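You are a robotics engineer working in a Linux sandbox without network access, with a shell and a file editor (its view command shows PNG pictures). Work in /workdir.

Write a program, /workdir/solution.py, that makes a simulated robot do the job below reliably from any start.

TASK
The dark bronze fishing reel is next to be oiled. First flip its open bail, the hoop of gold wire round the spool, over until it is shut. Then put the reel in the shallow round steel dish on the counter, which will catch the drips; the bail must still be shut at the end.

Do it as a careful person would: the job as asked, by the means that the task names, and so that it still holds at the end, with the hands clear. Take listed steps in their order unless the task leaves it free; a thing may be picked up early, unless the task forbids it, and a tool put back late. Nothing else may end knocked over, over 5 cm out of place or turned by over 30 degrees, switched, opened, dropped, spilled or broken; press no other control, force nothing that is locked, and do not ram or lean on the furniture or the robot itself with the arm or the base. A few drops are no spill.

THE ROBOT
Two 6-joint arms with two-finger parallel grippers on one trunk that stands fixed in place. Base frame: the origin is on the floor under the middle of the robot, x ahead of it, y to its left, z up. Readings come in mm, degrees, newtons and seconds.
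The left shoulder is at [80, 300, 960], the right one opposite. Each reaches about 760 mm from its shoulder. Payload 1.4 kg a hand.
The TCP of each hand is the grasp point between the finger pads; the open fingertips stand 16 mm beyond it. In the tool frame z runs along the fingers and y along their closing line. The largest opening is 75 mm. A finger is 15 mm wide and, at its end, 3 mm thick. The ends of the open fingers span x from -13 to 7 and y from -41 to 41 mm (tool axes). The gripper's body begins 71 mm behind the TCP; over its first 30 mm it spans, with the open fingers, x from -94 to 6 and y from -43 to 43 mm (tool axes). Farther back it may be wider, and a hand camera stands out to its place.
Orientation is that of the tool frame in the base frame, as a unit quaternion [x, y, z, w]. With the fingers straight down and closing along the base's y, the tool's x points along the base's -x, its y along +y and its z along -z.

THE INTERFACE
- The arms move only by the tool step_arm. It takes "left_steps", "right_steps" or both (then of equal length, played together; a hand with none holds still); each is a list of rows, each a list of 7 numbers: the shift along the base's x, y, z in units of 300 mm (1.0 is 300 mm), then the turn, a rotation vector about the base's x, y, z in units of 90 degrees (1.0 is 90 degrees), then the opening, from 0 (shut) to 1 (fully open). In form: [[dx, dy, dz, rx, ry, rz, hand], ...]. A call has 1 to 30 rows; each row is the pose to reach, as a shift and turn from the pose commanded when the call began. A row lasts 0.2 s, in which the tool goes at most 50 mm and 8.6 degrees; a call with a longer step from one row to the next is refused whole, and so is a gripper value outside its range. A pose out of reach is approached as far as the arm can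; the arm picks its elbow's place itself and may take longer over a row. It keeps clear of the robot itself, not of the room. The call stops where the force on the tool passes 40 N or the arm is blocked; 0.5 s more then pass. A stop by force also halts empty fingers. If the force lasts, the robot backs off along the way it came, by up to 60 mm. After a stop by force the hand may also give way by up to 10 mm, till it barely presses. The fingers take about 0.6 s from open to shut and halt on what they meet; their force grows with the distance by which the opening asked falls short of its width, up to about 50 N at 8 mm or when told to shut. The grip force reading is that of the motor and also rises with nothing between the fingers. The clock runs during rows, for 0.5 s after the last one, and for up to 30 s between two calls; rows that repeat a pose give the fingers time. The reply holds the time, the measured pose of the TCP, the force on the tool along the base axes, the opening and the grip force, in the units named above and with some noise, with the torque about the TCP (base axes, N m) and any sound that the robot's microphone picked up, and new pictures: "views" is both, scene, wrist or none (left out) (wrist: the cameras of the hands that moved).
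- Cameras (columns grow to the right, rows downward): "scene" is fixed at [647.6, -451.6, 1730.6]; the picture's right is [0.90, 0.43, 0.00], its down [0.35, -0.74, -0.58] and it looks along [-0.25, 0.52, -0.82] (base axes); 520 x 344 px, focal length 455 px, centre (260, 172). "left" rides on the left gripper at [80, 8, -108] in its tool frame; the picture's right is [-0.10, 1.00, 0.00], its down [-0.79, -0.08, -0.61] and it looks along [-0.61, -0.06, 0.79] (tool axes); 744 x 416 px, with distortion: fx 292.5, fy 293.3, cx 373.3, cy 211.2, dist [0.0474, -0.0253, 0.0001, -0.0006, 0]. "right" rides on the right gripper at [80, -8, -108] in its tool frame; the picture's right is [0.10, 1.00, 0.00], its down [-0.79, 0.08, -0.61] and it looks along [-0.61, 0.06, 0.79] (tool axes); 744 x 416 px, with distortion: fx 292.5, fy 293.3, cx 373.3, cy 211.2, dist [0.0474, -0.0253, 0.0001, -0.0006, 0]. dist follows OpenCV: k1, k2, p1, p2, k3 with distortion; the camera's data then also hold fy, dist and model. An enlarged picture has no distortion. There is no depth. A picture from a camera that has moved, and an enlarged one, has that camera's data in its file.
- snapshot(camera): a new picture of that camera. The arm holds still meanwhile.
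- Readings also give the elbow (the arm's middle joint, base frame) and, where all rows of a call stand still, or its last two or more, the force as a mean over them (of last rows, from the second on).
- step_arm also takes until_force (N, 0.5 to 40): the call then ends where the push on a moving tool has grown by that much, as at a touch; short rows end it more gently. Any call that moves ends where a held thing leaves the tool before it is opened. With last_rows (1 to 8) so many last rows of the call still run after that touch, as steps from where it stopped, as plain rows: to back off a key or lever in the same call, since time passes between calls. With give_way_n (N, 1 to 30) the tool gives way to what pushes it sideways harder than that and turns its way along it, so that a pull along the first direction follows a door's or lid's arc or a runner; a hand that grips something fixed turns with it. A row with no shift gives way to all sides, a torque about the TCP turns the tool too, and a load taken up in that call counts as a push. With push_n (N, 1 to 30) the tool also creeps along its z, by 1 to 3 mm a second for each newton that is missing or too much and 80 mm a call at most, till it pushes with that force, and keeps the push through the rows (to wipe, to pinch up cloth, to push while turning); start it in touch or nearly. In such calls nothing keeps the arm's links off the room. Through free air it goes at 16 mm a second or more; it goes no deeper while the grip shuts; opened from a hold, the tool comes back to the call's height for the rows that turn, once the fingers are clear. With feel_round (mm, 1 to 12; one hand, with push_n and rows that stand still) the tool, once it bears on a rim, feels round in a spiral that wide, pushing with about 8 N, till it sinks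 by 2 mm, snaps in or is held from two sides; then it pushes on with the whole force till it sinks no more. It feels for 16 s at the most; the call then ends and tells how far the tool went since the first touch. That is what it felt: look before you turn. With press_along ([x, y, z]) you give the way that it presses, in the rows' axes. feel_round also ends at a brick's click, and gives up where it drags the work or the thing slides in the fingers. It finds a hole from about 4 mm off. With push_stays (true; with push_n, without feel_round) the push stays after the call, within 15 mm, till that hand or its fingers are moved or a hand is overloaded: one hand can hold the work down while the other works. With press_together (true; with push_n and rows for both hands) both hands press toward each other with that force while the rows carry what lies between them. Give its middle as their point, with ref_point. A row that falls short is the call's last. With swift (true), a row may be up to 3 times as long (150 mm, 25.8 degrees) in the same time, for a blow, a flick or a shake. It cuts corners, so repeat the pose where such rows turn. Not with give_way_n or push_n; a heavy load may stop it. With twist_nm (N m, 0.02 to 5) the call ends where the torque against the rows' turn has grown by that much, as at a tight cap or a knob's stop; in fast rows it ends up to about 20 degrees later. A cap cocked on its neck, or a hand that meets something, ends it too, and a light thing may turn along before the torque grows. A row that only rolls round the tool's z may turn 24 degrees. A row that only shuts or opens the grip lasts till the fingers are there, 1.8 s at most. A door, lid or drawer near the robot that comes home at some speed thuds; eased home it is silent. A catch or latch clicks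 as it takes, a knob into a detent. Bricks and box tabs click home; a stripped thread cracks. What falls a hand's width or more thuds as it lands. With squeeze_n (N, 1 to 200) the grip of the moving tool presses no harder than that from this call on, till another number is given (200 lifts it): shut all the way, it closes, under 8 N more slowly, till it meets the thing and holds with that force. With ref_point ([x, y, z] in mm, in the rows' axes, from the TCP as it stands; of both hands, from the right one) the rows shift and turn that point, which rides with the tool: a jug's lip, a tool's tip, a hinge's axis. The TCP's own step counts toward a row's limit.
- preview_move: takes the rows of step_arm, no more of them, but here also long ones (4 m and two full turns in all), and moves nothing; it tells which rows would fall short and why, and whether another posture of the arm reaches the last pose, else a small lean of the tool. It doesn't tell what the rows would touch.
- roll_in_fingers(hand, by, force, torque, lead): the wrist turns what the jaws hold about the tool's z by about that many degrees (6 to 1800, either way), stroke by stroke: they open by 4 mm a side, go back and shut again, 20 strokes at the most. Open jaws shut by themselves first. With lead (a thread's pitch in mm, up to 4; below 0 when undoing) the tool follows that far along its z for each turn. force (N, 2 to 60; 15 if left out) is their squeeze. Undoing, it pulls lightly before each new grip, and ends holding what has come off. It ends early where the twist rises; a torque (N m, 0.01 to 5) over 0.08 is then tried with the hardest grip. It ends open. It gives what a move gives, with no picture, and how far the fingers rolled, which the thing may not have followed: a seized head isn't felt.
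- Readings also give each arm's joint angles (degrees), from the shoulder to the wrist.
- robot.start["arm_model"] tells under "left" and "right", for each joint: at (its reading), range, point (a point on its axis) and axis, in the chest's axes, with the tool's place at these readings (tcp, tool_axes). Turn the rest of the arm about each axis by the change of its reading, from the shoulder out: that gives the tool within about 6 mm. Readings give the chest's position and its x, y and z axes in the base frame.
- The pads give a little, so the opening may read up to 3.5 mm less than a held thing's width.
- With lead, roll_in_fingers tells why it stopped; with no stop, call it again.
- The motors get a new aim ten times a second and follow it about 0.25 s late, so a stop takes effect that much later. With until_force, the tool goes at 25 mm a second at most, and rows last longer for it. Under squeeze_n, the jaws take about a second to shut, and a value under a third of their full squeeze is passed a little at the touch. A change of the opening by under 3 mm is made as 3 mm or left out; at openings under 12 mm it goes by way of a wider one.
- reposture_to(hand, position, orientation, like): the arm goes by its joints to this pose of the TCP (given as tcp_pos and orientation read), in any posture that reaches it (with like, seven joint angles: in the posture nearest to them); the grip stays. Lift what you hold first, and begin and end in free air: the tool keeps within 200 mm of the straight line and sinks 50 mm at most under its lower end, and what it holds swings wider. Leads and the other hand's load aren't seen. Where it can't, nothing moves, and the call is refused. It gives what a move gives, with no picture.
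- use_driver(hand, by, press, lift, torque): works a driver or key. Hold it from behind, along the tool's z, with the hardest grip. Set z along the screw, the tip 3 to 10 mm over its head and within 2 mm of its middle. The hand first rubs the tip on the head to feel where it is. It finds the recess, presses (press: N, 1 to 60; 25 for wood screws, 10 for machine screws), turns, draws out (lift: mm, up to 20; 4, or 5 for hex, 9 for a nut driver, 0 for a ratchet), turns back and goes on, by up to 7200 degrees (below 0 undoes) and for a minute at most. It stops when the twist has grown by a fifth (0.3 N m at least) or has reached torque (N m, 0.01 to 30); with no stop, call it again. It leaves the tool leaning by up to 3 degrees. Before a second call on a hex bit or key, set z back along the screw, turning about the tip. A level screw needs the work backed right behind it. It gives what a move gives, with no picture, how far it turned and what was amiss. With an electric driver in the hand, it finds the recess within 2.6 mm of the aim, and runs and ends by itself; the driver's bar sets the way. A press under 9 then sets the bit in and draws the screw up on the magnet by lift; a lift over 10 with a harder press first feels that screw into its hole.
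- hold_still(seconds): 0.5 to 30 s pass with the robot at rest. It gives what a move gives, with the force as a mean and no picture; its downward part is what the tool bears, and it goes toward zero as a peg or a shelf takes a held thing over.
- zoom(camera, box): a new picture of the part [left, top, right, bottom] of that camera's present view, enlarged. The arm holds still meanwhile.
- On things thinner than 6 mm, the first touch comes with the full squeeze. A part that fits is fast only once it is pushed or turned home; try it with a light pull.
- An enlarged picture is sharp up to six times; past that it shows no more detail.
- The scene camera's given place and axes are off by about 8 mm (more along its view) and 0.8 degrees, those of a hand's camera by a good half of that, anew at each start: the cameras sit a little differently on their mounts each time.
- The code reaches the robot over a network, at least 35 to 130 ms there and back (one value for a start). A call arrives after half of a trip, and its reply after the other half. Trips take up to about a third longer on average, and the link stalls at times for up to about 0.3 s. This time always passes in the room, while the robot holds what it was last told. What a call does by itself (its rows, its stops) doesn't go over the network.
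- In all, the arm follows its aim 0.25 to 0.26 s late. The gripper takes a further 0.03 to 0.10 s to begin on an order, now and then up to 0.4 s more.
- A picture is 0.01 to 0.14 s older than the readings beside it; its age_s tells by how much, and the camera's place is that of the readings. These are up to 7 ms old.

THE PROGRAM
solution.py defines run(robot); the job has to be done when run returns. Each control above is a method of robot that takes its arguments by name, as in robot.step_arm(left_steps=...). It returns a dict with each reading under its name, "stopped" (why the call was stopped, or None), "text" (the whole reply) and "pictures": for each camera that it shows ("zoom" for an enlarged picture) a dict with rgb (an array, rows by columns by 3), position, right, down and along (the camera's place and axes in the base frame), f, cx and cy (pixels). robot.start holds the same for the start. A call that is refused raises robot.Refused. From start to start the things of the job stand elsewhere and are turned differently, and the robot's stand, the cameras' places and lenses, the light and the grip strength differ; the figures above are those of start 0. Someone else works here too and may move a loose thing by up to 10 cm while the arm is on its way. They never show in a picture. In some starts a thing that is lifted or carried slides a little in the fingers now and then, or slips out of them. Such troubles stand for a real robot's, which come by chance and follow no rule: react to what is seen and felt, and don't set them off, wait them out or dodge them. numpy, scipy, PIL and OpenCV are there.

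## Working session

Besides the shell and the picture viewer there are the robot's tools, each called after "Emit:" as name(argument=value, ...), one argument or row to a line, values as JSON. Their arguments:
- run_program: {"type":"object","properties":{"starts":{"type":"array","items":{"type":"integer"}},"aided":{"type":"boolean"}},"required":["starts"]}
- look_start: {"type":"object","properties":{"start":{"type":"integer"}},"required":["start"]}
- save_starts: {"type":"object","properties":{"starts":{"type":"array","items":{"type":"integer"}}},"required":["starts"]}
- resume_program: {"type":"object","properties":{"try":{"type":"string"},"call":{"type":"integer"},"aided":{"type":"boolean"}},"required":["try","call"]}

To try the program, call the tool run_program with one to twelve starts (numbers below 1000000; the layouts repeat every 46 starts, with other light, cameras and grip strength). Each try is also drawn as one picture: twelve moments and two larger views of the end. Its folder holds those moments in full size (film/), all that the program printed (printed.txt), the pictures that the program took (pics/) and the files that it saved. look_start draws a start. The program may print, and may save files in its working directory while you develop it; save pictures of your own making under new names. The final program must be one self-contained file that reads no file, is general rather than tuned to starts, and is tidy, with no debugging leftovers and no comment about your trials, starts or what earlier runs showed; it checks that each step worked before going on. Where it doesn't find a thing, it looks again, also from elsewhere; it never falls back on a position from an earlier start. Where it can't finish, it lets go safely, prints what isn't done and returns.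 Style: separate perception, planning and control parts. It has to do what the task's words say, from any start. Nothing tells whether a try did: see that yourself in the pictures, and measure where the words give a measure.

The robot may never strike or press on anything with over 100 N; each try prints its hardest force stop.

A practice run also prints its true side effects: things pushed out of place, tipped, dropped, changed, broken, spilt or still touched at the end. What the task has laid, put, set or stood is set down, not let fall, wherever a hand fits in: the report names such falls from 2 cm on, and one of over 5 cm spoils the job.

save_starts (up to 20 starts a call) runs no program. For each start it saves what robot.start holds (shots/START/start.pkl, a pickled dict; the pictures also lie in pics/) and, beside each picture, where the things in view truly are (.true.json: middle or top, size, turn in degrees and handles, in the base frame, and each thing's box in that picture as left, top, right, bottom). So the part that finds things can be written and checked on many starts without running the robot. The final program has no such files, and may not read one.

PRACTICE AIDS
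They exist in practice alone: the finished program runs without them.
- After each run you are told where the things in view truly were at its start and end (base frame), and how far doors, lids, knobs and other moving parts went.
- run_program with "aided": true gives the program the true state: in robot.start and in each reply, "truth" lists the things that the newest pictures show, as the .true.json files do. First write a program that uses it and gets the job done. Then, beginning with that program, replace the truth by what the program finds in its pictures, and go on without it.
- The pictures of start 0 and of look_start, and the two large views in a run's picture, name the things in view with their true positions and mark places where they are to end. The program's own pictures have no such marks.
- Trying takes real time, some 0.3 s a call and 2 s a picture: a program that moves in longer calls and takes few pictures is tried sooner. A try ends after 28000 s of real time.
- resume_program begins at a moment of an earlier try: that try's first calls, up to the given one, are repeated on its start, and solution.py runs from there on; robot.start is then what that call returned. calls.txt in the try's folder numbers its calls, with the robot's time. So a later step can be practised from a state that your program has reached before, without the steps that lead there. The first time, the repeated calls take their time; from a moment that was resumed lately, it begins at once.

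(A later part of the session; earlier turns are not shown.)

```bash
cd /workdir; cat src/s8_job.py
```

```text
# ======================================================================================
# The job
# ======================================================================================

MOST_STEPS, MOST_REPEATS = 30, 4
EMPTY = 4.  # shut fingers that are no farther apart hold nothing
PROPPED = 10.  # a hand that stays this far over its goal is held up by something
WELL_SEATED = 14.  # a reel that lies farther from its best place in the dish is set in once more
OVERLOOK = np.array([0., 10, 70, 80, 0, 0])  # a posture high over all things, the camera facing the counter


class Job:
    """Surveys the counter, takes the best step, and goes on so until the job is seen to be done."""

    def __init__(self, robot):
        self.robot, self.belief = robot, Belief()
        self.arms, self.eyes = Arms(robot, self.belief), Eyes(robot, self.belief)
        self.strip, self.farthest, self.attitudes, self.visited, self.setbacks = None, 0., [RESTING], [], 0
        self.engaged = None  # the hand that has reached in, and the opening with which it gets out
        self.grasp, self.was_in_dish = None, False

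    # ---- Knowing the state of things

    def world(self):
        belief = self.belief
        offsets = {hand: belief.part((hand, 'joints')) for hand in HANDS}
        leeway = 5 if belief.holder else min(2 + self.setbacks, 5)
        return World(belief.place('reel'), belief.bail, belief.rotor, self.attitudes, self.visited,
                     belief.place('dish'), self.strip, self.farthest, offsets, leeway)

    def planner(self):
        return Planner(self.world(), self.setbacks)

    def height_of(self, reel):
        """How far over the counter the reel's lowest point is in this pose."""
        return gap_to_counter(apply(reel, self.belief.mesh('reel').corners), 0)

    def check_on(self, name, *cameras):
        """Whether one of the cameras sees the thing where it is believed to be."""
        self.belief.doubt(name, UNMOVED[name])
        return any(self.eyes.look(camera, name) for camera in cameras)

    def locate(self, name):
        """Look where the thing was, then all over the counter, then from above with each free hand."""
        belief, arms = self.belief, self.arms
        if name in belief.anchors and self.check_on(name, 'scene') or self.eyes.find('scene', name):
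            return True
        for hand in HANDS:
            if hand != belief.holder:
                for yaw in (-12, -42):
                    arms.swing(hand, OVERLOOK + [yaw * SIDE[hand], 0, 0, 0, 0, 0])
                    found = name in belief.anchors and self.check_on(name, hand) or self.eyes.find(hand, name)
                    if found:
                        break
                arms.swing(hand, PARKED[hand])
                if found:
                    return True
        return False

    def survey(self):
        """With both hands out of the way, make sure of the reel, its bail and the dish."""
        belief = self.belief
        for hand in HANDS:
            self.park(hand)
        if not self.locate('reel'):
            raise Setback('the reel is not to be seen')
        if not self.locate('dish') and 'dish' not in belief.anchors:
            raise Setback('the dish is not to be seen')
        self.strip = self.strip or self.eyes.plain_strip()
        reel = belief.place('reel')
        points = apply(reel, belief.mesh('reel').corners)
        self.farthest, self.attitudes = max(self.farthest, points[:, 0].max()), [RESTING]
        if tilt_of(reel) > 30 and gap_to_dish(self.world(), points, 0) > 0:
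            self.attitudes.append(shift(reel[:3, 3] * [-1, -1, 0]) @ reel)
        self.examine_reel()

    def examine_reel(self):
        """Unless the bail has been seen, look from above with the nearer hand, then with the other."""
        reel = self.belief.place('reel')
        for hand in sorted(HANDS, key=lambda hand: -SIDE[hand] * reel[1, 3]):
            if not self.eyes.bail_seen:
                yaw = heading(reel[:3, 3] - ARM_ROOT[hand])
                self.inspect(hand, 'reel', OVERLOOK + [yaw, 0, 0, 0, 0, 0])
                self.park(hand)

    def inspect(self, hand, name, near):
        """Look closely at a thing with the hand's camera, from a posture near the given one."""
        belief = self.belief
        postures = viewpoints(self.world(), hand, apply(belief.place(name), belief.mesh(name).corners[::20]), near)
        if not len(postures):
            raise Setback(f'there is no place from which to look at the {name}')
        self.travel(hand, postures[9 * self.setbacks % len(postures)])
        if not (self.check_on(name, hand) or self.eyes.find(hand, name) or self.check_on(name, 'scene')):
            raise Setback(f'the {name} is not where it was')

    def choose_step(self):
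        """Plan, let the hand that is to act look closely, and plan again with what it has seen."""
        informed = set()
        while True:
            step = self.planner().next_step()[1]
            if step is None:
                self.eyes.bail_seen = False
                self.examine_reel()
                raise Setback('neither hand gets at the reel')
            if step.hand in informed:
                return step
            informed.add(step.hand)
            if isinstance(step, Move) and step.carry.into_dish:
                self.inspect(step.hand, 'dish', joint_angles(step.hand, backed(step.carry.end, STAND_OFF)))
            tool = self.belief.place('reel') @ (step.stroke[0] if isinstance(step, Flip) else step.grasp.pose)
            self.inspect(step.hand, 'reel', joint_angles(step.hand, backed(tool, STAND_OFF)))

    # ---- Getting about

    def travel(self, hand, posture):
        """Take the arm along a free way to a posture, the other arm being parked."""
        if abs(posture - PARKED[hand]).max() > 0:
            self.park(HANDS[hand == HANDS[0]])
        way = route(self.world(), hand, self.arms.posture(hand), posture, self.arms.grips[hand])
        if way is None:
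            raise Setback('there is no free way for the arm')
        self.arms.follow(hand, tool_pose(hand, way), FAST)
        self.arms.rest()

    def park(self, hand):
        if abs(self.arms.posture(hand) - PARKED[hand]).max() < 8:
            return
        if self.strip:
            self.travel(hand, PARKED[hand])
        else:
            tool = self.belief.tool(hand)
            self.arms.follow(hand, [shift([-30, 0, max(0, COUNTER + 100 - tool[2, 3])]) @ tool], FAST)
            self.arms.swing(hand, PARKED[hand])
        self.arms.take_bearings(hand)
        if self.arms.grips[hand] < FULL_OPENING - 5:
            self.arms.set_grip(hand, FULL_OPENING)

    def reach_in(self, hand, goal, opening):
        """Bring the tool straight in to a pose in the reel's frame, after a last look at the reel."""
        belief, arms = self.belief, self.arms
        if 0 < opening < FULL_OPENING:
            arms.set_grip(hand, opening)
        self.travel(hand, joint_angles(hand, backed(belief.place('reel') @ goal, STAND_OFF)))
        if not self.check_on('reel', hand, 'scene'):
            self.eyes.find(hand, 'reel')
            raise Setback('the reel is not where it was')
        if opening == 0:
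            arms.set_grip(hand, 0)
        self.engaged, self.eyes.bail_seen = (hand, opening), False
        for back in (25, 0):
            tool = backed(belief.place('reel') @ goal, back)
            arms.follow(hand, [tool], SLOW)
            arms.settle(hand, tool)

    def back_out(self):
        """Let go, and draw the fingers straight back from the reel."""
        belief, arms, (hand, opening) = self.belief, self.arms, self.engaged
        arms.set_grip(hand, opening)
        belief.doubt('reel', NUDGED['reel'])
        arms.follow(hand, [backed(belief.tool(hand), STAND_OFF)], SLOW, bearing=0.)
        self.engaged = None

    # ---- Acting on the reel

    def flip(self, hand, stroke):
        self.reach_in(hand, stroke[0], 0)
        self.arms.follow(hand, self.belief.place('reel') @ stroke[1:], SLOW)
        self.belief.bail = BAIL_SHUT

    def pick_up(self, hand, grasp):
        belief, arms = self.belief, self.arms
        self.reach_in(hand, grasp.pose, grasp.hold.opening)
        reel = belief.place('reel')
        arms.set_grip(hand, 0)
        if abs(belief.openings[hand] - grasp.hold.width) > 5:
            raise Setback('the fingers missed their hold')
        self.grasp = grasp
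        belief.assume('reel', reel, (2, 2, 2, 1, 1, 1), holder=hand)
        self.lift(hand)

    def lift(self, hand):
        """Take up the reel's weight, and raise it to the height for carrying."""
        tool, height = self.belief.tool(hand), self.height_of(self.belief.place('reel'))
        self.arms.follow(hand, [raised(tool, 3)], SLOW, bearing=1.)
        self.arms.settle(hand, raised(tool, CARRY_HEIGHT - height), tolerance=13, pace=CARRYING)

    def still_holds(self, hand):
        """Feel and see how the reel now sits in the fingers; tells whether it is still held well."""
        belief = self.belief
        self.arms.rest()
        if abs(belief.openings[hand] - self.grasp.hold.width) > 6:
            return False
        belief.doubt('reel', SETTLED)
        if self.eyes.look(hand, 'reel'):
            return True
        belief.doubt('reel', SLID)
        return any(self.eyes.look(camera, 'reel', margin=35) for camera in (hand, 'scene'))

    def deliver(self, hand):
        """Carry the reel to the best place, and lower it once it is seen to hover over that."""
        belief, arms = self.belief, self.arms
        if hand in arms.adrift and belief.openings[hand] > EMPTY:
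            arms.take_bearings(hand)
            self.lift(hand)
        for legs in range(5):
            if not self.still_holds(hand):
                self.put_down(hand)
                raise Setback('the reel has slipped')
            carry = self.planner().carry_in_hand(hand, belief.tool(hand), self.grasp)
            if carry is None:
                break
            if legs and len(between(belief.tool(hand), carry.way[-1], 25, 10)) == 1:
                return self.set_down(hand, carry)
            arms.follow(hand, carry.way, CARRYING)
            arms.rest()
            if carry.into_dish and not (self.check_on('dish', hand, 'scene') or self.eyes.find(hand, 'dish')):
                self.locate('dish')
        self.put_down(hand)
        raise Setback('no place was found to which the reel can be carried')

    def first_touch(self, hand, tool):
        """The pose, this one or above it if the reel hangs askew, at which the reel meets the counter."""
        reel = tool @ inverse(self.belief.tool(hand)) @ self.belief.place('reel')
        return raised(tool, max(0, -self.height_of(reel) - 4))

    def set_down(self, hand, carry):
        hover = raised(self.first_touch(hand, carry.end), 12)
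        self.arms.follow(hand, carry.way, CARRYING)
        self.arms.follow(hand, [hover], SLOW)
        self.arms.settle(hand, hover, tolerance=.9)
        self.belief.doubt('dish', NUDGED['dish'])
        self.let_go(hand, carry.end, carry.target)
        self.visited.append(carry.target)

    def put_down(self, hand):
        """Set down whatever the fingers still hold right where it is, keeping the hand off the dish."""
        belief, tool = self.belief, self.belief.tool(hand)
        reel = tool @ inverse(self.grasp.pose)
        height = self.height_of(reel)
        if belief.openings[hand] > EMPTY:
            ends = (raised(tool, -drop) for drop in np.arange(height, 0, -3))
            free = (end for end in ends if room_beside_dish(self.world(), end, self.grasp.hold.opening) > 2)
            self.let_go(hand, next(free, tool), raised(reel, -height))
        else:
            self.arms.lose_bearings(hand)
            self.arms.take_bearings(hand)
        belief.assume('reel', raised(reel, -height), ANY_WAY_UP)

    def let_go(self, hand, tool, place):
        """Lower the reel till its weight is off the hand, then open and stay with it as it settles.

        A reel that props the hand up is first held loosely, so that it pivots down as the hand sinks.
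        """
        arms = self.arms
        arms.follow(hand, [self.first_touch(hand, tool)], SLOW)
        if self.belief.tool(hand)[2, 3] > tool[2, 3] + PROPPED:
            arms.set_grip(hand, 0, LOOSE)
            arms.settle(hand, tool, tolerance=5)
        arms.go_limp(hand, pressing=3)
        arms.go_limp(hand)
        self.belief.assume('reel', place, (3, 3, 4, 7, 7, 2))
        arms.set_grip(hand, self.grasp.hold.opening)
        arms.settle(hand, tool, tolerance=5)

    # ---- The whole

    def left_to_do(self):
        if not self.strip:
            return ['finding the reel and the dish']
        world = self.world()
        return ([] if world.bail == BAIL_SHUT else ['shutting the bail']) + (
            [] if lies_in_dish(world) else ['putting the reel in the dish'])

    def advance(self):
        """Take one step; tells whether it turned out that none was left."""
        belief = self.belief
        if belief.holder:
            self.deliver(belief.holder)
        if self.engaged:
            self.back_out()
        self.survey()
        if not self.left_to_do():
            if self.was_in_dish or off_seat(self.world()) < WELL_SEATED:
                return True
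            self.was_in_dish = True
        step = self.choose_step()
        if isinstance(step, Flip):
            self.flip(step.hand, step.stroke)
        else:
            self.pick_up(step.hand, step.grasp)
        return False

    def give_up(self):
        with contextlib.suppress(Setback, self.robot.Refused):
            if self.belief.holder:
                self.put_down(self.belief.holder)
            if self.engaged:
                self.back_out()
            for hand in HANDS:
                self.park(hand)
        print('Not done:', ' and '.join(self.left_to_do()) or 'making sure that the reel lies in the dish')


def run(robot):
    job, troubles = Job(robot), []
    for _ in range(MOST_STEPS):
        try:
            if job.advance():
                print('Done: the bail is shut and the reel lies in the dish.')
                return
            troubles.clear()
        except (Setback, robot.Refused) as setback:
            print('Setback:', setback)
            job.setbacks += 1
            troubles.append(str(setback))
            if troubles.count(troubles[-1]) == MOST_REPEATS:
                break
    job.give_up()
```

```bash
cd /workdir; cat src/s6_plan.py
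```

```text
# ======================================================================================
# Planning: free space
# ======================================================================================

# What the planner knows: the poses of reel and dish, the angles of bail and rotor, the ways in
# which the reel will lie still, the places where it has been set down, the front and back of the
# counter's plain strip, how far back the reel has been seen to lie (so that nothing else lies
# there), the errors of each arm's joint readings, and by how many degrees or millimetres the
# limits for planning may be passed.
World = namedtuple('World', 'reel bail rotor attitudes visited dish strip farthest offsets leeway')

PLAN_MIN = np.array([-100., -70, 28, -82, -82, -112])
PLAN_MAX = np.array([100., 100, 160, 82, 82, 112])
EASY_MARGIN = np.array([20., 20, 36, 20, 20, 20])
PARKED = {hand: np.array([25. * side, -25, 80, 70, 0, 0]) for hand, side in SIDE.items()}
CLUTTER = ((70, 30), (125, 120))  # how far behind the strip other things may lie, and how high
FAR = 60.


def strain(world, hand, joints):
    """Grows as the joints near their limits, and is infinite beyond them."""
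    read = joints - world.offsets[hand]
    room = np.minimum(read - PLAN_MIN, PLAN_MAX - read)
    cost = (np.maximum(0, 1 - room / EASY_MARGIN) ** 2 + np.maximum(0, -room) / 4).sum(-1)
    return np.where(room.min(-1) < -world.leeway, np.inf, cost)


def thinned(points, spacing):
    return points[np.unique(np.round(points / spacing), axis=0, return_index=True)[1]]


@functools.lru_cache(64)
def reel_tree(bail, rotor):
    return cKDTree(thinned(reel_mesh(bail, rotor).points, 2.5))


def gap_to(tree, centres, radii, enough=FAR):
    distances = tree.query(centres, distance_upper_bound=enough + np.max(radii))[0]
    return np.minimum((distances - radii).min(-1), enough)


def gap_to_counter(centres, radii):
    return (centres[..., 2] - radii).min(-1) - COUNTER


def gap_to_dish(world, centres, radii):
    local = centres - world.dish[:3, 3]
    outside = np.maximum(0, [norm(local[..., :2]) - DISH_RADIUS, local[..., 2] - DISH_HEIGHT])
    return (np.hypot(*outside) - radii).min(-1)


def gap_to_clutter(world, centres, radii):
    gaps = [np.maximum(max(world.strip[1] + behind, world.farthest + 20) - centres[..., 0],
                       centres[..., 2] - COUNTER - height) for behind, height in CLUTTER]
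    return (np.min(gaps, 0) - radii).min(-1)


def arm_gap(world, hand, joints, opening=FULL_OPENING):
    """How far the arm in these postures stays from the counter and all that lies on it."""
    centres, radii = arm_balls(hand, joints, opening)
    gaps = [gap_to_counter(centres, radii), gap_to_dish(world, centres, radii),
            gap_to_clutter(world, centres, radii)]
    if world.reel is not None:
        gaps.append(gap_to(reel_tree(world.bail, world.rotor), apply(inverse(world.reel), centres), radii))
    return np.min(gaps, 0)


def can_pass(world, hand, tools, opening, gap):
    """Whether the arm reaches all these poses and keeps that far from everything but the reel."""
    joints = joint_angles(hand, np.asarray(tools))
    return (np.isfinite(strain(world, hand, joints)).all()
            and arm_gap(world._replace(reel=None), hand, joints, opening).min() > gap)


def joint_line(start, end):
    return np.linspace(start, end, int(abs(end - start).max() / 2.5) + 2)


def route(world, hand, start, end, opening):
    """Postures along a free way between two postures, or None."""
    def is_free(first, last):
        way = joint_line(first, last)
        gaps = arm_gap(world, hand, way, opening)
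        travelled = np.r_[0, np.cumsum(norm(np.diff(tool_pose(hand, way)[:, :3, 3], axis=0)))]
        wanted = np.minimum(gaps[0] - 2 + travelled / 5, gaps[-1] - 2 + (travelled[-1] - travelled) / 5)
        return (gaps >= np.minimum(wanted, 30)).all()

    def exits(first, last):
        random = np.random.default_rng(0)
        stops = (first + (last - first) * random.uniform(0, .5, (300, 1)) + [0, -12, 0, 0, 0, 0]
                 + random.normal(0, 1, (300, 6)) * [6, 12, 18, 18, 12, 5])
        stops = stops[np.isfinite(strain(world, hand, stops))]
        stops = stops[arm_gap(world, hand, stops) > 45]
        stops = stops[np.argsort(norm(stops - first) + norm(stops - last))]
        return [first, *itertools.islice((stop for stop in stops if is_free(first, stop)), 12)]

    if is_free(start, end):
        return joint_line(start, end)
    pairs = itertools.product(exits(start, end), exits(end, start))
    for first, last in sorted(pairs, key=lambda pair: norm(np.diff([start, *pair, end], axis=0)).sum()):
        if is_free(first, last):
            return np.concatenate([joint_line(start, first), joint_line(first, last), joint_line(last, end)])
    return None


def share_in_view(hand, tools, points):
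    """The share of the points that the hand's camera sees past its own open fingers."""
    local = apply(inverse(tools @ CAMERA_MOUNT[hand]), points)
    x, y = np.moveaxis(local[..., :2] / np.maximum(local[..., 2:], 1e-3), -1, 0)
    behind_fingers = (y > 0) & (abs(abs(x) - .28 - .3 * y) < .05 + .35 * y)
    return ((abs(x) < 1.1) & (y > -.62) & (y < .4) & ~behind_fingers).mean(-1)


def viewpoints(world, hand, points, near, distance=220., gap=45.):
    """Postures near the given one, best first, from which the hand's camera sees the points."""
    random = np.random.default_rng(0)
    joints = near + random.normal(0, 1, (6000, 6)) * random.uniform(.3, 2, (6000, 1)) * [10, 15, 25, 20, 20, 20]
    joints = joints[np.isfinite(strain(world, hand, joints))]
    tools = tool_pose(hand, joints)
    sight = apply(tools, CAMERA_MOUNT[hand][:3, 3]) - points.mean(0)
    cost = (6 * (1 - share_in_view(hand, tools, points)) + abs(norm(sight) - distance) / 60
            + 4 * np.maximum(0, .5 - unit(sight)[:, 2]) + norm(joints - near) / 60 + strain(world, hand, joints))
    joints = joints[np.argsort(cost)[:400]]
    return joints[arm_gap(world, hand, joints) > gap]


# ======================================================================================
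# Planning: flips, grasps and carries
# ======================================================================================

Flip = namedtuple('Flip', 'hand stroke')  # tool poses in the reel's frame
Move = namedtuple('Move', 'hand grasp carry')
Grasp = namedtuple('Grasp', 'pose hold cost')  # the tool's pose in the reel's frame
Carry = namedtuple('Carry', 'way end target into_dish')  # the tool's way and last pose, and the reel's

# A part to hold the reel by: frames on it (x along the part), the angles round it and leans
# along it from which the fingers may come, their opening, the part's width, the lever of the
# reel's weight that the pads bear without pivoting, and a cost.
Hold = namedtuple('Hold', 'frames arounds leans opening width lever cost')
SPOOL = shift([[0, 0, 14], [0, 0, 48]]) @ turn('y', -90)
STEM = shift([[50, 0, -22.4], [56, 0, -21.4]]) @ turn('y', -10)
HOLDS = [Hold(SPOOL, range(0, 360, 10), range(-90, 16, 15), FULL_OPENING, 57, 9, 0),
         Hold(STEM, (60, 70, 80), range(-45, 46, 15), 30., 12, 20, 2),
         Hold(STEM[1:], [*range(110, 360, 25), 0, 30], range(-60, 61, 20), 34., 11, 20, 6)]

STAND_OFF = 55.  # from how far back the fingers go straight in
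CARRY_HEIGHT = 36.  # of the reel's lowest point
EASY_SAG = 8.  # with much more, the arm is hardly able to lift the reel
SAFE_FROM_EDGE = 120.  # a reel that topples this far from the counter's edge stays on it
MOVE_COST = 5.


def in_cone(random, count, half_angle):
    """Random turns whose z axes lie within a cone round z."""
    tilt = np.degrees(np.arccos(random.uniform(np.cos(np.radians(half_angle)), 1, count)))
    return turn('z', random.uniform(0, 360, count)) @ turn('y', tilt) @ turn('z', random.uniform(0, 360, count))


def room_for_hand(bail, rotor, tools, opening):
    """How far (up to 10 mm) a hand with these poses in the reel's frame stays from the reel."""
    balls = hand_balls(opening)
    return gap_to(reel_tree(bail, rotor), apply(tools, balls[:, :3]), balls[:, 3], 10)


def room_over_counter(tools, opening):
    balls = hand_balls(opening)
    return gap_to_counter(apply(tools, balls[:, :3]), balls[:, 3])


def room_beside_dish(world, tools, opening):
    balls = hand_balls(opening)
    return gap_to_dish(world, apply(tools, balls[:, :3]), balls[:, 3])


def crowding(world, tools, opening):
    """Grows as a hand with these poses nears the dish."""
    return (np.maximum(0, 14 - room_beside_dish(world, tools, opening)) / 5) ** 2


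def rotor_load(tools, angles):
    """The torque on the rotor for each unit of torque on the bail when the shut fingers push the wire.

    Above zero the rotor bears on its anti-reverse catch; below, it would spin away from the fingers.
    """
    shares = np.linspace(0, 1, 14)
    blend = np.array([[(1 - u) * (1 - v), u * (1 - v), u * v, (1 - u) * v] for u in shares for v in shares])
    skin = thinned((blend @ finger_mesh(0).corners[finger_mesh(0).faces]).reshape(-1, 3), .7)
    wire = apply(inverse(tools) @ bail_frame(angles - 13), wire_points())
    distances, nearest = cKDTree(skin).query(wire, distance_upper_bound=16)
    closest = np.arange(len(wire)), distances.argmin(1)
    contact, finger = ((tools @ shift(point))[:, :3, 3] for point in (wire[closest], skin[nearest[closest]]))
    push = contact - finger
    return np.cross(contact, push)[:, 2] / np.cross(push, contact - bail_frame(0)[:3, 3])[:, 0]


@functools.lru_cache(None)
def wire_pushes():
    """Ways for the shut fingertips to push the wire past its dead point, and a cost for each.

    A way is five tool poses in the rotor's frame, from behind the open wire to the stroke's end.
    """
    count, random = 8000, np.random.default_rng(0)
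    touch = random.choice(wire_points()[abs(wire_points()[:, 0] - 14) < 21], count)
    inward = -unit(touch * [1.3, 0, 1])
    angles = np.linspace(BAIL_OPEN + np.degrees(17 / touch[:, 2]), 52, 5).T
    rolled = 90 + random.uniform(0, 1, (count, 1)) * (angles - 90)
    tools = bail_frame(rolled) @ (aim(inward) @ in_cone(random, count, 60))[:, None]
    tools[..., :3, 3] = (bail_frame(angles) @ shift(touch)[:, None])[..., :3, 3]
    slant = angle_between(tools[..., :3, 2], (bail_frame(angles)[..., :3, :3] @ inward[:, None, :, None])[..., 0])
    tools, slant = tools @ shift([2, 0, -8]), slant[:, 1:].max(1)
    tools, slant, angles, touch = (values[slant < 60] for values in (tools, slant, angles, touch))
    load = np.min([rotor_load(tools[:, stage], angles[:, stage]) for stage in (1, 2, 3)], 0)
    costs = (slant / 45) ** 2 + (touch[:, 0] / 35) ** 2 + (np.maximum(0, .2 - load) / .15) ** 2
    return tools[load > 0], costs[load > 0]


@functools.lru_cache(None)
def all_strokes(rotor):
    """The pushes, in the reel's frame, in which the hand touches nothing but the wire."""
    tools, costs = wire_pushes()
    tools, gaps, keep = turn('z', -rotor) @ tools, np.full(len(tools), 10.), np.arange(len(tools))
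    for bail, stage, back in [(BAIL_OPEN, 0, 0), (BAIL_SHUT, 4, 0), (25, 4, 0), (30, 3, 0), (50, 2, 0), (60, 1, 0),
                              (BAIL_OPEN, 0, 20), (BAIL_SHUT, 4, 20), (BAIL_OPEN, 0, STAND_OFF),
                              (BAIL_SHUT, 4, STAND_OFF)]:
        opening = FULL_OPENING if back == STAND_OFF else 0
        gaps[keep] = np.minimum(gaps[keep], room_for_hand(bail, rotor, backed(tools[keep, stage], back), opening))
        keep = keep[gaps[keep] > 4]
    return tools[keep], (costs + (10 - gaps) / 4)[keep]


def with_stand_offs(strokes):
    return np.concatenate([backed(strokes[..., :1, :, :], STAND_OFF), strokes,
                           backed(strokes[..., -1:, :, :], STAND_OFF)], -3)


def strokes_for(rotor, place):
    """The strokes, with their costs, that keep clear of the counter when the reel lies like this."""
    strokes, costs = all_strokes(4 * round(rotor / 4))
    ends = place @ with_stand_offs(strokes)[:, [0, 1, -2]]
    keep = (room_over_counter(ends, 0).min(1) > 10) & (room_over_counter(ends[:, 0], FULL_OPENING) > 12)
    return strokes[keep], costs[keep]


@functools.lru_cache(None)
def all_grasps(bail, rotor):
    """The grasps for which the open fingers get in past the rest of the reel."""
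    grasps = []
    for hold in HOLDS:
        frame, around, lean, roll = np.transpose(list(itertools.product(
            range(len(hold.frames)), hold.arounds, hold.leans, (0, 180))))
        tools = hold.frames[frame] @ turn('x', around) @ turn('y', lean) @ turn('z', roll) @ shift([7, 0, -2])
        gaps = np.min([room_for_hand(bail, rotor, backed(tools, back), hold.opening)
                       for back in (0, 10, 20, 35, STAND_OFF)], 0)
        grasps += [Grasp(tool, hold, hold.cost + (max(0, 8 - gap) / 3) ** 2)
                   for tool, gap in zip(tools, gaps) if gap > 3]
    return grasps


def holding_cost(world, grasp, place):
    """Grows where the reel's weight would pivot it between the pads, or the hand nears the counter."""
    tool = place @ grasp.pose
    moment = np.cross(apply(place, REEL_MASS_CENTRE) - tool[:3, 3], [0, 0, -1])
    lever = abs(moment @ tool[:3, 1]) / grasp.hold.lever
    room = room_over_counter(tool, grasp.hold.opening)
    if lever > 2.5 or room < min(6, 8 - world.leeway):
        return np.inf
    return grasp.cost + lever ** 2 + 25 * max(0, lever - 1.2) + (max(0, 16 - room) / 5) ** 2


def free_spots(world, attitude):
    """Poses in which the reel can be left on the plain strip, clear of the dish."""
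    front, back = world.strip
    spots = shift([(x, y, 0) for x in np.arange(front + 45, back, 25) for y in range(-350, 351, 50)])
    spots = (spots[:, None] @ turn('z', range(0, 360, 15)) @ attitude).reshape(-1, 4, 4)
    points = thinned(reel_mesh(world.bail, world.rotor).points, 14)
    supports = apply(spots, points[apply(attitude, points)[:, 2] < COUNTER + 14])[..., 0]
    from_dish = norm(apply(spots, points)[..., :2] - world.dish[:2, 3]).min(1)
    return spots[(supports.min(1) > front + 15) & (supports.max(1) < back + 25) & (from_dish > DISH_RADIUS + 30)]


def seats(world):
    return shift([*world.dish[:2, 3], COUNTER]) @ turn('z', range(0, 360, 10)) @ SEATED


def lies_in_dish(world):
    """Whether the reel's weight is over the dish's floor and its body reaches down to that."""
    local = shift(-world.dish[:3, 3]) @ world.reel
    points = apply(local, reel_mesh(world.bail, world.rotor).corners)
    lowest = points[norm(points[:, :2]) < DISH_RADIUS - 10, 2].min(initial=np.inf)
    return norm(apply(local, REEL_MASS_CENTRE)[:2]) < 28 and lowest < DISH_FLOOR + 7


def off_seat(world):
    """How far the reel lies from its best place in the dish."""
    return norm((world.reel @ inverse(SEATED) - world.dish)[:2, 3])


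def carry_ways(world, start, end):
    """The laden tool's poses from over one pose to over another: turning the short way, then the long."""
    points = apply(inverse(start) @ world.reel, thinned(reel_mesh(world.bail, world.rotor).points, 5))
    step = difference(start, end)
    for spin in (step[:3], step[:3] - 360 * unit(step[:3])):
        count = int(max(norm(step[3:]) / 20, norm(spin) / 6)) + 2
        way = np.array([displaced(start, np.r_[spin, step[3:]] * share) for share in np.linspace(0, 1, count)])
        way[:, 2, 3] += CARRY_HEIGHT - gap_to_counter(apply(way, points), 0)
        if gap_to_clutter(world, apply(way, points), 0).min() > -15:
            yield way


def handling_cost(world, hand, places, grasp):
    """The strain of picking the reel up or setting it down at these places."""
    joints = joint_angles(hand, places @ grasp.pose)
    cost = strain(world, hand, joints)
    near = np.isfinite(cost)
    tools = places[near] @ grasp.pose
    for other in (backed(tools, STAND_OFF), raised(tools, CARRY_HEIGHT)):
        cost[near] = np.maximum(cost[near], strain(world, hand, joint_angles(hand, other)))
    cost[near] += np.maximum(0, sag(hand, joints[near], apply(places[near], REEL_MASS_CENTRE)) - EASY_SAG) ** 2
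    return 2 * cost


class Planner:
    """Picks the next step: a flip, or a move into the dish or to a spot that brings it nearer.

    Each place where the reel could be put has a value for each state of the bail: the cost of
    finishing the job from there. Later steps get less leeway than the next one, as the reel
    never comes to lie quite as planned. Setbacks add leeway, and some chance to the costs, so
    that what went wrong is not just repeated.
    """

    def __init__(self, world, setbacks):
        self.world, self.later = world, world._replace(leeway=min(setbacks - 1, 3))
        self.whim, self.random = .7 * setbacks, np.random.default_rng(setbacks)
        groups = [seats(world), *(free_spots(world, attitude) for attitude in world.attitudes)]
        self.places, self.sizes = np.concatenate(groups), [len(group) for group in groups]
        kinds = np.repeat(range(len(groups)), self.sizes)
        self.in_dish = kinds == 0
        from_edge = apply(self.places, REEL_MASS_CENTRE)[:, 0] - world.strip[0]
        self.risks = np.where(self.in_dish, 0, (np.maximum(0, SAFE_FROM_EDGE - from_edge) / 35) ** 2)
        self.options, self.tables, self.values = {}, {}, {}
        self.evaluate(BAIL_SHUT, np.where(self.in_dish, 0, np.inf))
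        if world.bail == BAIL_OPEN:
            self.evaluate(BAIL_OPEN, np.where(kinds == 1, self.values[BAIL_SHUT] + self.flip_costs(), np.inf))

    def grasp_costs(self, world, hand, grasp):
        """The cost of picking the reel up or setting it down at each place; half the grasp's is in it."""
        costs = [holding_cost(world, grasp, attitude) / 2 for attitude in (RESTING, *world.attitudes)]
        if room_beside_dish(world, self.places[0] @ grasp.pose, grasp.hold.opening) < 2:
            costs[0] = np.inf
        costs = np.repeat(costs, self.sizes) + self.risks
        some = np.isfinite(costs)
        costs[some] += handling_cost(world, hand, self.places[some], grasp)
        some = np.isfinite(costs) & ~self.in_dish
        tools = self.places[some] @ grasp.pose
        costs[some] += crowding(world, np.array([tools, backed(tools, STAND_OFF)]), grasp.hold.opening).max(0)
        return costs

    def evaluate(self, bail, values):
        """Lower the places' values by what up to three moves make possible.

        The table has a row for each hand and grasp: the cost of holding the reel so at each place.
        The dish is no place for the reel until its bail is shut.
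        """
        grasps = [grasp for grasp in all_grasps(bail, self.world.rotor)
                  if any(np.isfinite(holding_cost(self.later, grasp, lie)) for lie in self.world.attitudes)]
        options = list(itertools.product(HANDS, grasps))
        table = np.array([self.grasp_costs(self.later, hand, grasp) for hand, grasp in options])
        if bail == BAIL_OPEN:
            table[:, self.in_dish] = np.inf
        for _ in range(3):
            values = np.minimum(values, (MOVE_COST + table + (table + values).min(1, keepdims=True)).min(0))
        self.options[bail], self.tables[bail], self.values[bail] = options, table, values

    def flip_costs(self):
        strokes, costs = strokes_for(self.world.rotor, RESTING)
        some = np.argsort(costs)[:len(costs) // 2:max(1, len(costs) // 80)]
        tools = self.places[:, None, None] @ with_stand_offs(strokes[some])[:, [0, 1, -2]]
        totals = np.min([costs[some] + 2 * strain(self.later, hand, joint_angles(hand, tools)).max(2)
                         for hand in HANDS], 0)
        totals[np.isfinite(totals)] += crowding(self.world, tools[np.isfinite(totals)], 0).max(1)
        return totals.min(1, initial=np.inf)

    def onward_costs(self, bail):
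        """The cost of carrying the reel to each place, and of going on from there."""
        reel = self.world.reel
        turning = angle_between(self.places[:, :3, 2] * [1, 1, 0], reel[:3, 2] * [1, 1, 0])
        distance, aside = norm(self.places[:, :3, 3] - reel[:3, 3]), self.places[:, 1, 3]
        repeats = sum(abs(self.places - place).max((1, 2)) < 1e-3 for place in self.world.visited)
        return self.values[bail] + distance / 400 + turning / 150 + (aside / 400) ** 2 + MOVE_COST * repeats

    def picking_costs(self, bail):
        """For each hand and grasp, the cost of picking the reel up where it lies."""
        world, costs = self.world, []
        for hand, grasp in self.options[bail]:
            tools = np.array([backed(world.reel @ grasp.pose, back) for back in (0, 25, STAND_OFF)])
            cost = handling_cost(world, hand, world.reel[None], grasp)[0]
            if np.isfinite(cost) and can_pass(world, hand, tools, grasp.hold.opening, 5 - world.leeway / 2):
                costs.append(MOVE_COST + cost + holding_cost(world, grasp, world.reel) / 2
                             + crowding(world, tools, grasp.hold.opening).max())
            else:
                costs.append(np.inf)
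        return np.array(costs)

    def ranked(self, costs, most):
        """The indices of the lowest finite costs."""
        order = np.argsort(costs + self.random.uniform(0, self.whim, len(costs)))[:most]
        return order[np.isfinite(costs[order])]

    def best_flip(self):
        world = self.world
        strokes, costs = strokes_for(world.rotor, world.reel)
        tools = world.reel @ with_stand_offs(strokes)
        costs = np.concatenate([costs + 2 * strain(world, hand, joint_angles(hand, tools)).max(1)
                                for hand in HANDS])
        onward = self.picking_costs(BAIL_SHUT) + (self.tables[BAIL_SHUT] + self.onward_costs(BAIL_SHUT)).min(1)
        for index in self.ranked(costs, 200):
            hand, which = HANDS[index // len(strokes)], index % len(strokes)
            way = tools[which]
            if can_pass(world, hand, way, 0, 8) and can_pass(world, hand, way[:1], FULL_OPENING, 10):
                return costs[index] + onward.min(), Flip(hand, strokes[which])
        return np.inf, None

    def best_carry(self, hand, start, grasp):
        """Where and how to take the reel, from this pose of the tool, to set it down with that grasp."""
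        world, opening, ends = self.world, grasp.hold.opening, self.places @ grasp.pose
        costs = self.grasp_costs(world, hand, grasp) + self.onward_costs(world.bail)
        for index in self.ranked(costs, 80):
            if can_pass(world, hand, [backed(ends[index], back) for back in (0, 25, STAND_OFF)], opening, 2):
                for way in carry_ways(world, start, ends[index]):
                    if can_pass(world, hand, way, opening, 8):
                        return costs[index], Carry(way, ends[index], self.places[index], self.in_dish[index])
        return np.inf, None

    def carry_in_hand(self, hand, tool, grasp):
        """The carry for a held reel. Where it has slid too far, it is left to settle back as it is let go."""
        slide = difference(grasp.pose, inverse(self.world.reel) @ tool)
        for share in (1, .5, 0):
            carry = self.best_carry(hand, tool, grasp._replace(pose=displaced(grasp.pose, share * slide)))[1]
            if carry:
                return carry
        return None

    def best_move(self):
        bail, best = self.world.bail, (np.inf, None)
        picking = self.picking_costs(bail)
        hopes = picking + (self.tables[bail] + self.onward_costs(bail)).min(1)
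        for index in self.ranked(hopes, 12):
            if hopes[index] >= best[0]:
                break
            hand, grasp = self.options[bail][index]
            cost, carry = self.best_carry(hand, self.world.reel @ grasp.pose, grasp)
            if picking[index] + cost < best[0]:
                best = picking[index] + cost, Move(hand, grasp, carry)
        return best

    def next_step(self):
        steps = [self.best_move()] if self.world.bail == BAIL_SHUT else [self.best_flip(), self.best_move()]
        return min(steps, key=lambda entry: entry[0])
```

```bash
cd /workdir; cat src/s7_control.py; cat dev/w0.py dev/w2.py dev/ed.py; ls runs | tail -8
```

```text
# ======================================================================================
# Control
# ======================================================================================

FAST, CARRYING, SLOW = (32, 6), (16, 4), (7, 3)  # mm and degrees a row
LONGEST_ROW, MOST_ROWS = (48, 8.3), 30
FIRM, LOOSE = 200, 9  # newtons of squeeze: no limit, and such that the reel is held but can pivot
# Degrees that a moving joint trails by, and how many more for each mm of the hand's lever on it.
FRICTION_LAG, LOADED_LAG = np.array([.22, 0, 0, .2, .22, .32]), np.array([0, 1.5, 1.35, 2.6, 6, 0]) / 1000
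HAND_MASS_CENTRE = np.array([-44., 0, -100])


class Setback(Exception):
    """Something did not go as planned."""


class Arms:
    """Moves the tools to true poses, allowing for joint errors, friction and the reel's weight."""

    def __init__(self, robot, belief):
        self.robot, self.belief = robot, belief
        self.note(robot.start)
        self.grips = {hand: belief.openings[hand] for hand in HANDS}
        self.commands = {hand: tool_pose(hand, belief.joints[hand]) for hand in HANDS}
        self.bearing = dict.fromkeys(HANDS, 0.)
        self.adrift = set()  # hands whose commanded pose is only roughly known since a stop

    def note(self, reply):
        for hand in HANDS:
            rotation = Rotation.from_quat(reply[hand + '_orientation']).as_matrix()
            self.belief.joints[hand] = joint_angles(hand, pose(rotation, reply[hand + '_tcp_pos']))
            self.belief.openings[hand] = reply[hand + '_opening']

    def posture(self, hand):
        return joint_angles(hand, self.belief.tool(hand))

    def droop(self, hand, joints):
        """How far each joint gives under the whole weight of the reel in this hand."""
        if self.belief.holder != hand:
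            return np.zeros_like(joints)
        point = apply(inverse(self.belief.tool(hand)) @ self.belief.place('reel'), REEL_MASS_CENTRE)
        return DROOP * levers(hand, joints, point)

    def command(self, hand, aims, **options):
        """Send the motors through these poses."""
        rows = [self.commands[hand]]
        for target in aims:
            rows += list(between(rows[-1], target, *LONGEST_ROW))
        grip = float(np.clip(self.grips[hand] / FULL_OPENING, 0, 1))
        for first in range(1, len(rows), MOST_ROWS):
            batch = rows[first:first + MOST_ROWS]
            steps = [difference(self.commands[hand], row) for row in batch]
            steps = [[*map(float, step[3:] / 300), *map(float, step[:3] / 90), grip] for step in steps]
            reply = self.robot.step_arm(**{hand + '_steps': steps}, **options)
            self.note(reply)
            if reply['stopped'] or 'out of reach' in reply['text']:
                self.lose_bearings(hand)
                raise Setback(f"the {hand} arm stopped short: {reply['stopped'] or 'out of reach'}")
            self.commands[hand] = batch[-1]

    def follow(self, hand, way, pace, bearing=None):
        """Move the tool through true poses, ending with this share of the reel's weight borne."""
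        joints = self.belief.joints[hand]
        rows = [tool_pose(hand, joints)]
        targets = tool_pose(hand, self.belief.readings_at(hand, np.asarray(way)))
        for target, following in zip(targets, [*targets[1:], None]):
            if following is None or len(between(rows[-1], following, *pace)) > 1:
                rows += list(between(rows[-1], target, *pace))
        rows = joint_angles(hand, np.array(rows))
        bearing = self.bearing[hand] if bearing is None else bearing
        droops = np.linspace(self.bearing[hand], bearing, len(rows))[:, None] * self.droop(hand, rows)
        lags = [joint_angles(hand, self.commands[hand]) - joints - droops[0]]
        frictions = FRICTION_LAG + LOADED_LAG * abs(levers(hand, rows[1:], HAND_MASS_CENTRE))
        for step, friction in zip(np.diff(rows, axis=0), frictions):
            lags.append(lags[-1] + (friction * np.sign(step) - lags[-1]) * np.minimum(1, abs(step) / 2))
        self.bearing[hand] = bearing
        aims = np.clip(rows + droops + lags, JOINT_MIN + .5, JOINT_MAX - .5)
        self.command(hand, tool_pose(hand, aims[1:]))

    def swing(self, hand, posture):
        """Move straight, joint by joint, to a posture; for use high above all things."""
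        self.follow(hand, tool_pose(hand, joint_line(self.posture(hand), posture)), FAST)
        self.rest()

    def settle(self, hand, target, tolerance=1.3, pace=SLOW):
        """Make up for what the tool still lags until it stands at the target."""
        for _ in range(3):
            miss = difference(self.belief.tool(hand), target)
            if max(norm(miss[3:]), norm(miss[:3])) < tolerance:
                break
            self.follow(hand, [target], pace)

    def go_limp(self, hand, pressing=0.):
        """Aim the motors at where the tool is (or that much lower), so that it carries nothing."""
        self.bearing[hand] = 0.
        target = raised(tool_pose(hand, self.belief.joints[hand]), -pressing)
        self.command(hand, between(self.commands[hand], target, *SLOW))

    def lose_bearings(self, hand):
        """After a stop or a lost load, the motors aim at about where the tool is."""
        self.commands[hand], self.bearing[hand] = tool_pose(hand, self.belief.joints[hand]), 0.
        self.adrift.add(hand)

    def set_grip(self, hand, opening, squeeze=FIRM):
        self.grips[hand] = opening
        self.command(hand, [self.commands[hand]] * 2, squeeze_n=squeeze)

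    def take_bearings(self, hand):
        """Make the commanded pose known again, by aiming the motors at just where the tool is."""
        if hand in self.adrift:
            self.adrift.remove(hand)
            now = self.robot.hold_still(seconds=.5)
            self.note(now)
            self.robot.reposture_to(hand=hand, position=now[hand + '_tcp_pos'],
                                    orientation=now[hand + '_orientation'], like=now[hand + '_joint angles'])
            self.commands[hand] = tool_pose(hand, self.belief.joints[hand])

    def rest(self, seconds=.5):
        self.note(self.robot.hold_still(seconds=seconds))

# ---------------------------------------------------------------- development wrapper
IMS=[];LOG=[];CALLS=[];NOTES=[]
def note(*a): NOTES.append(' '.join(map(str,a)))
class Spy:
    def __init__(s,r): s.r=r;s.start=r.start;s.Refused=r.Refused;s.truth=r.start.get('truth');s.n=0;s.t=0;CALLS.append(('start',{},{a:b for a,b in r.start.items() if a!='pictures'}))
    def __getattr__(s,k):
        f=getattr(s.r,k)
        def g(*a,**kw):
            o=f(*a,**kw);s.n+=1;s.t=o.get('t',s.t);CALLS.append((k,kw,{a:b for a,b in o.items() if a!='pictures'}))
            if o.get('pictures'): s.truth=o.get('truth')
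            if o.get('stopped'): note('STOP',s.n,o['stopped'])
            for l in o['text'].split('\n'):
                if 'out of reach' in l or 'sound' in l or 'heard' in l: note('  !',s.n,l[:150])
            return o
        return g
_fit=Eyes.fit
def _fit2(self,picture,name):
    b=copy.deepcopy(self.belief);fit,v=_fit(self,picture,name);LOG.append((picture.camera,picture.data,name,b,self.robot.truth))
    IMS.append(overlay(v,self.belief.mesh(name),fit.pose,f'{len(IMS)} {picture.camera} {name} {fit.quality:.2f} {fit.seen:.0f}',240));self.last=fit;return fit,v
Eyes.fit=_fit2
_fr=Eyes.fit_reel
def _fr2(self,picture):
    r=_fr(self,picture);self.last=r[0];return r
Eyes.fit_reel=_fr2
_study=Eyes.study
def _study2(self,picture,name,*a):
    was=self.bail_seen;self.bail_seen=False;before=self.belief.place(name) if name in self.belief.anchors else None
    ok=_study(self,picture,name,*a);b=self.belief;t=self.robot.truth;e=''
    if name=='reel' and true_reel(t) is not None: e=f'err {difference(true_reel(t),b.place(name))} {true_parts(t).get("ba")} {true_parts(t).get("ro")}'
    if name=='dish' and true_dish(t) is not None: e=f'err {b.place(name)[:3,3]-true_dish(t)}'
    note(f'   #{len(IMS)-1} c{self.robot.n} {picture.camera} {name} {self.last.quality:.2f} {self.last.seen:.0f}','ok' if ok else 'FAIL',(f'bail {b.bail} {b.rotor}' if self.bail_seen else ''),'d',difference(before,b.place(name)) if before is not None else '',e)
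    self.bail_seen|=was;return ok
Eyes.study=_study2
def _trace(cls,name,show=lambda *a:''):
    f=getattr(cls,name)
    def g(self,*a,**k):
        note(f'c{self.robot.n} t{self.robot.t:.0f} {name}',show(self,*a))
        try: return f(self,*a,**k)
        except Setback as e:
            if not hasattr(e,'noted'): e.noted=1;note('SETBACK',e)
            raise
    setattr(cls,name,g)
def _dir(T): d=-(RESTING@T)[:3,2];return '(%d,%d)'%(heading(d),np.degrees(np.arcsin(d[2])))
SUMMARY=[]
def _s(x): SUMMARY.append(x);return x
_trace(Job,'survey');_trace(Job,'inspect',lambda s,h,n,q:h+' '+n);_trace(Job,'flip',lambda s,h,st:_s('F'+h[0]+_dir(st[0])))
_trace(Job,'pick_up',lambda s,h,g:_s(('U' if g.hold.width==11 else 'T' if g.hold.width<30 else 'S' if apply(g.pose,[-7,0,2])[2]<30 else 'L')+h[0]+_dir(g.pose)))
_trace(Job,'deliver');_trace(Job,'set_down',lambda s,h,c:(c.target[:3,3],difference(s.belief.tool(h),c.end)));_trace(Job,'put_down');_trace(Arms,'set_grip',lambda s,*a:(a,s.belief.tool(a[0])[:3,3]));_trace(Job,'back_out');_trace(Job,'choose_step');_trace(Eyes,'find',lambda s,c,n:c+' '+n)
_run=run
def run(robot):
    r=Spy(robot);t=time.process_time()
    try: _run(r)
    finally:
        print(*SUMMARY,'calls',r.n,'t',round(r.t),'cpu',round(time.process_time()-t),'fails',sum('FAIL' in n for n in NOTES))
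        open('notes.txt','w').write('\n'.join(NOTES)+'\n')
        pickle.dump(CALLS,open('calls.pkl','wb'))
        for k in range(0,len(IMS),30): sheet(IMS[k:k+30],6,f'fits{k//30}.png')
        pickle.dump([(a,b,c,d.__dict__,e) for a,b,c,d,e in LOG],open('log.pkl','wb'))

# ---------------------------------------------------------------- step through the flip with pictures
def _flip3(self,hand,stroke):
    self.reach_in(hand,stroke[0],0);b=self.belief;R=b.place('reel');way=R@stroke;ims=[]
    def shot(tag):
        o=self.robot.snapshot(camera=hand);t=o.get('truth');p=o['pictures'][hand]
        z=self.eyes.close_up('scene','reel',10)
        T=inverse(R)@b.tool(hand);Q=true_reel(self.robot.truth)
        print(tag,'tool in reel',T[:3,3],'true',true_parts(self.robot.truth),'reel moved',difference(R,Q) if Q is not None else '')
        ims.append(np.vstack([cv2.resize(p['rgb'][100:330,250:500,::-1],(375,345)),cv2.resize(z.data['rgb'][:,:,::-1],(375,248))]))
    shot('start')
    for k in range(1,5):
        for T in between(way[k-1],way[k],norm(difference(way[k-1],way[k])[3:])/2+.01,90): self.arms.follow(hand,[T],SLOW);shot(k)
    sheet(ims,5,'steps.png');raise Stop
Job.flip=_flip3
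class Stop(Exception): pass
_run3=run
def run(robot):
    with contextlib.suppress(Stop): _run3(robot)
def sub(f,a,b):
    f='/workdir/'+f;s=open(f).read();assert s.count(a)==1,(f,a[:60],s.count(a));open(f,'w').write(s.replace(a,b))
def cut(f,a,z,b):
    f='/workdir/'+f;s=open(f).read();assert s.count(a)==1,(f,a,s.count(a));i=s.index(a);j=s.index(z,i+1) if z else len(s);open(f,'w').write(s[:i]+b+s[j:])
S1,S2,S3,S4,S5,S6,S7,S8=['src/'+n for n in sorted(__import__('os').listdir('/workdir/src')) if n.endswith('.py')]
034_start349
034_start350
034_start351
034_start352
034_start353
034_start354
035_start346
036_start346
```

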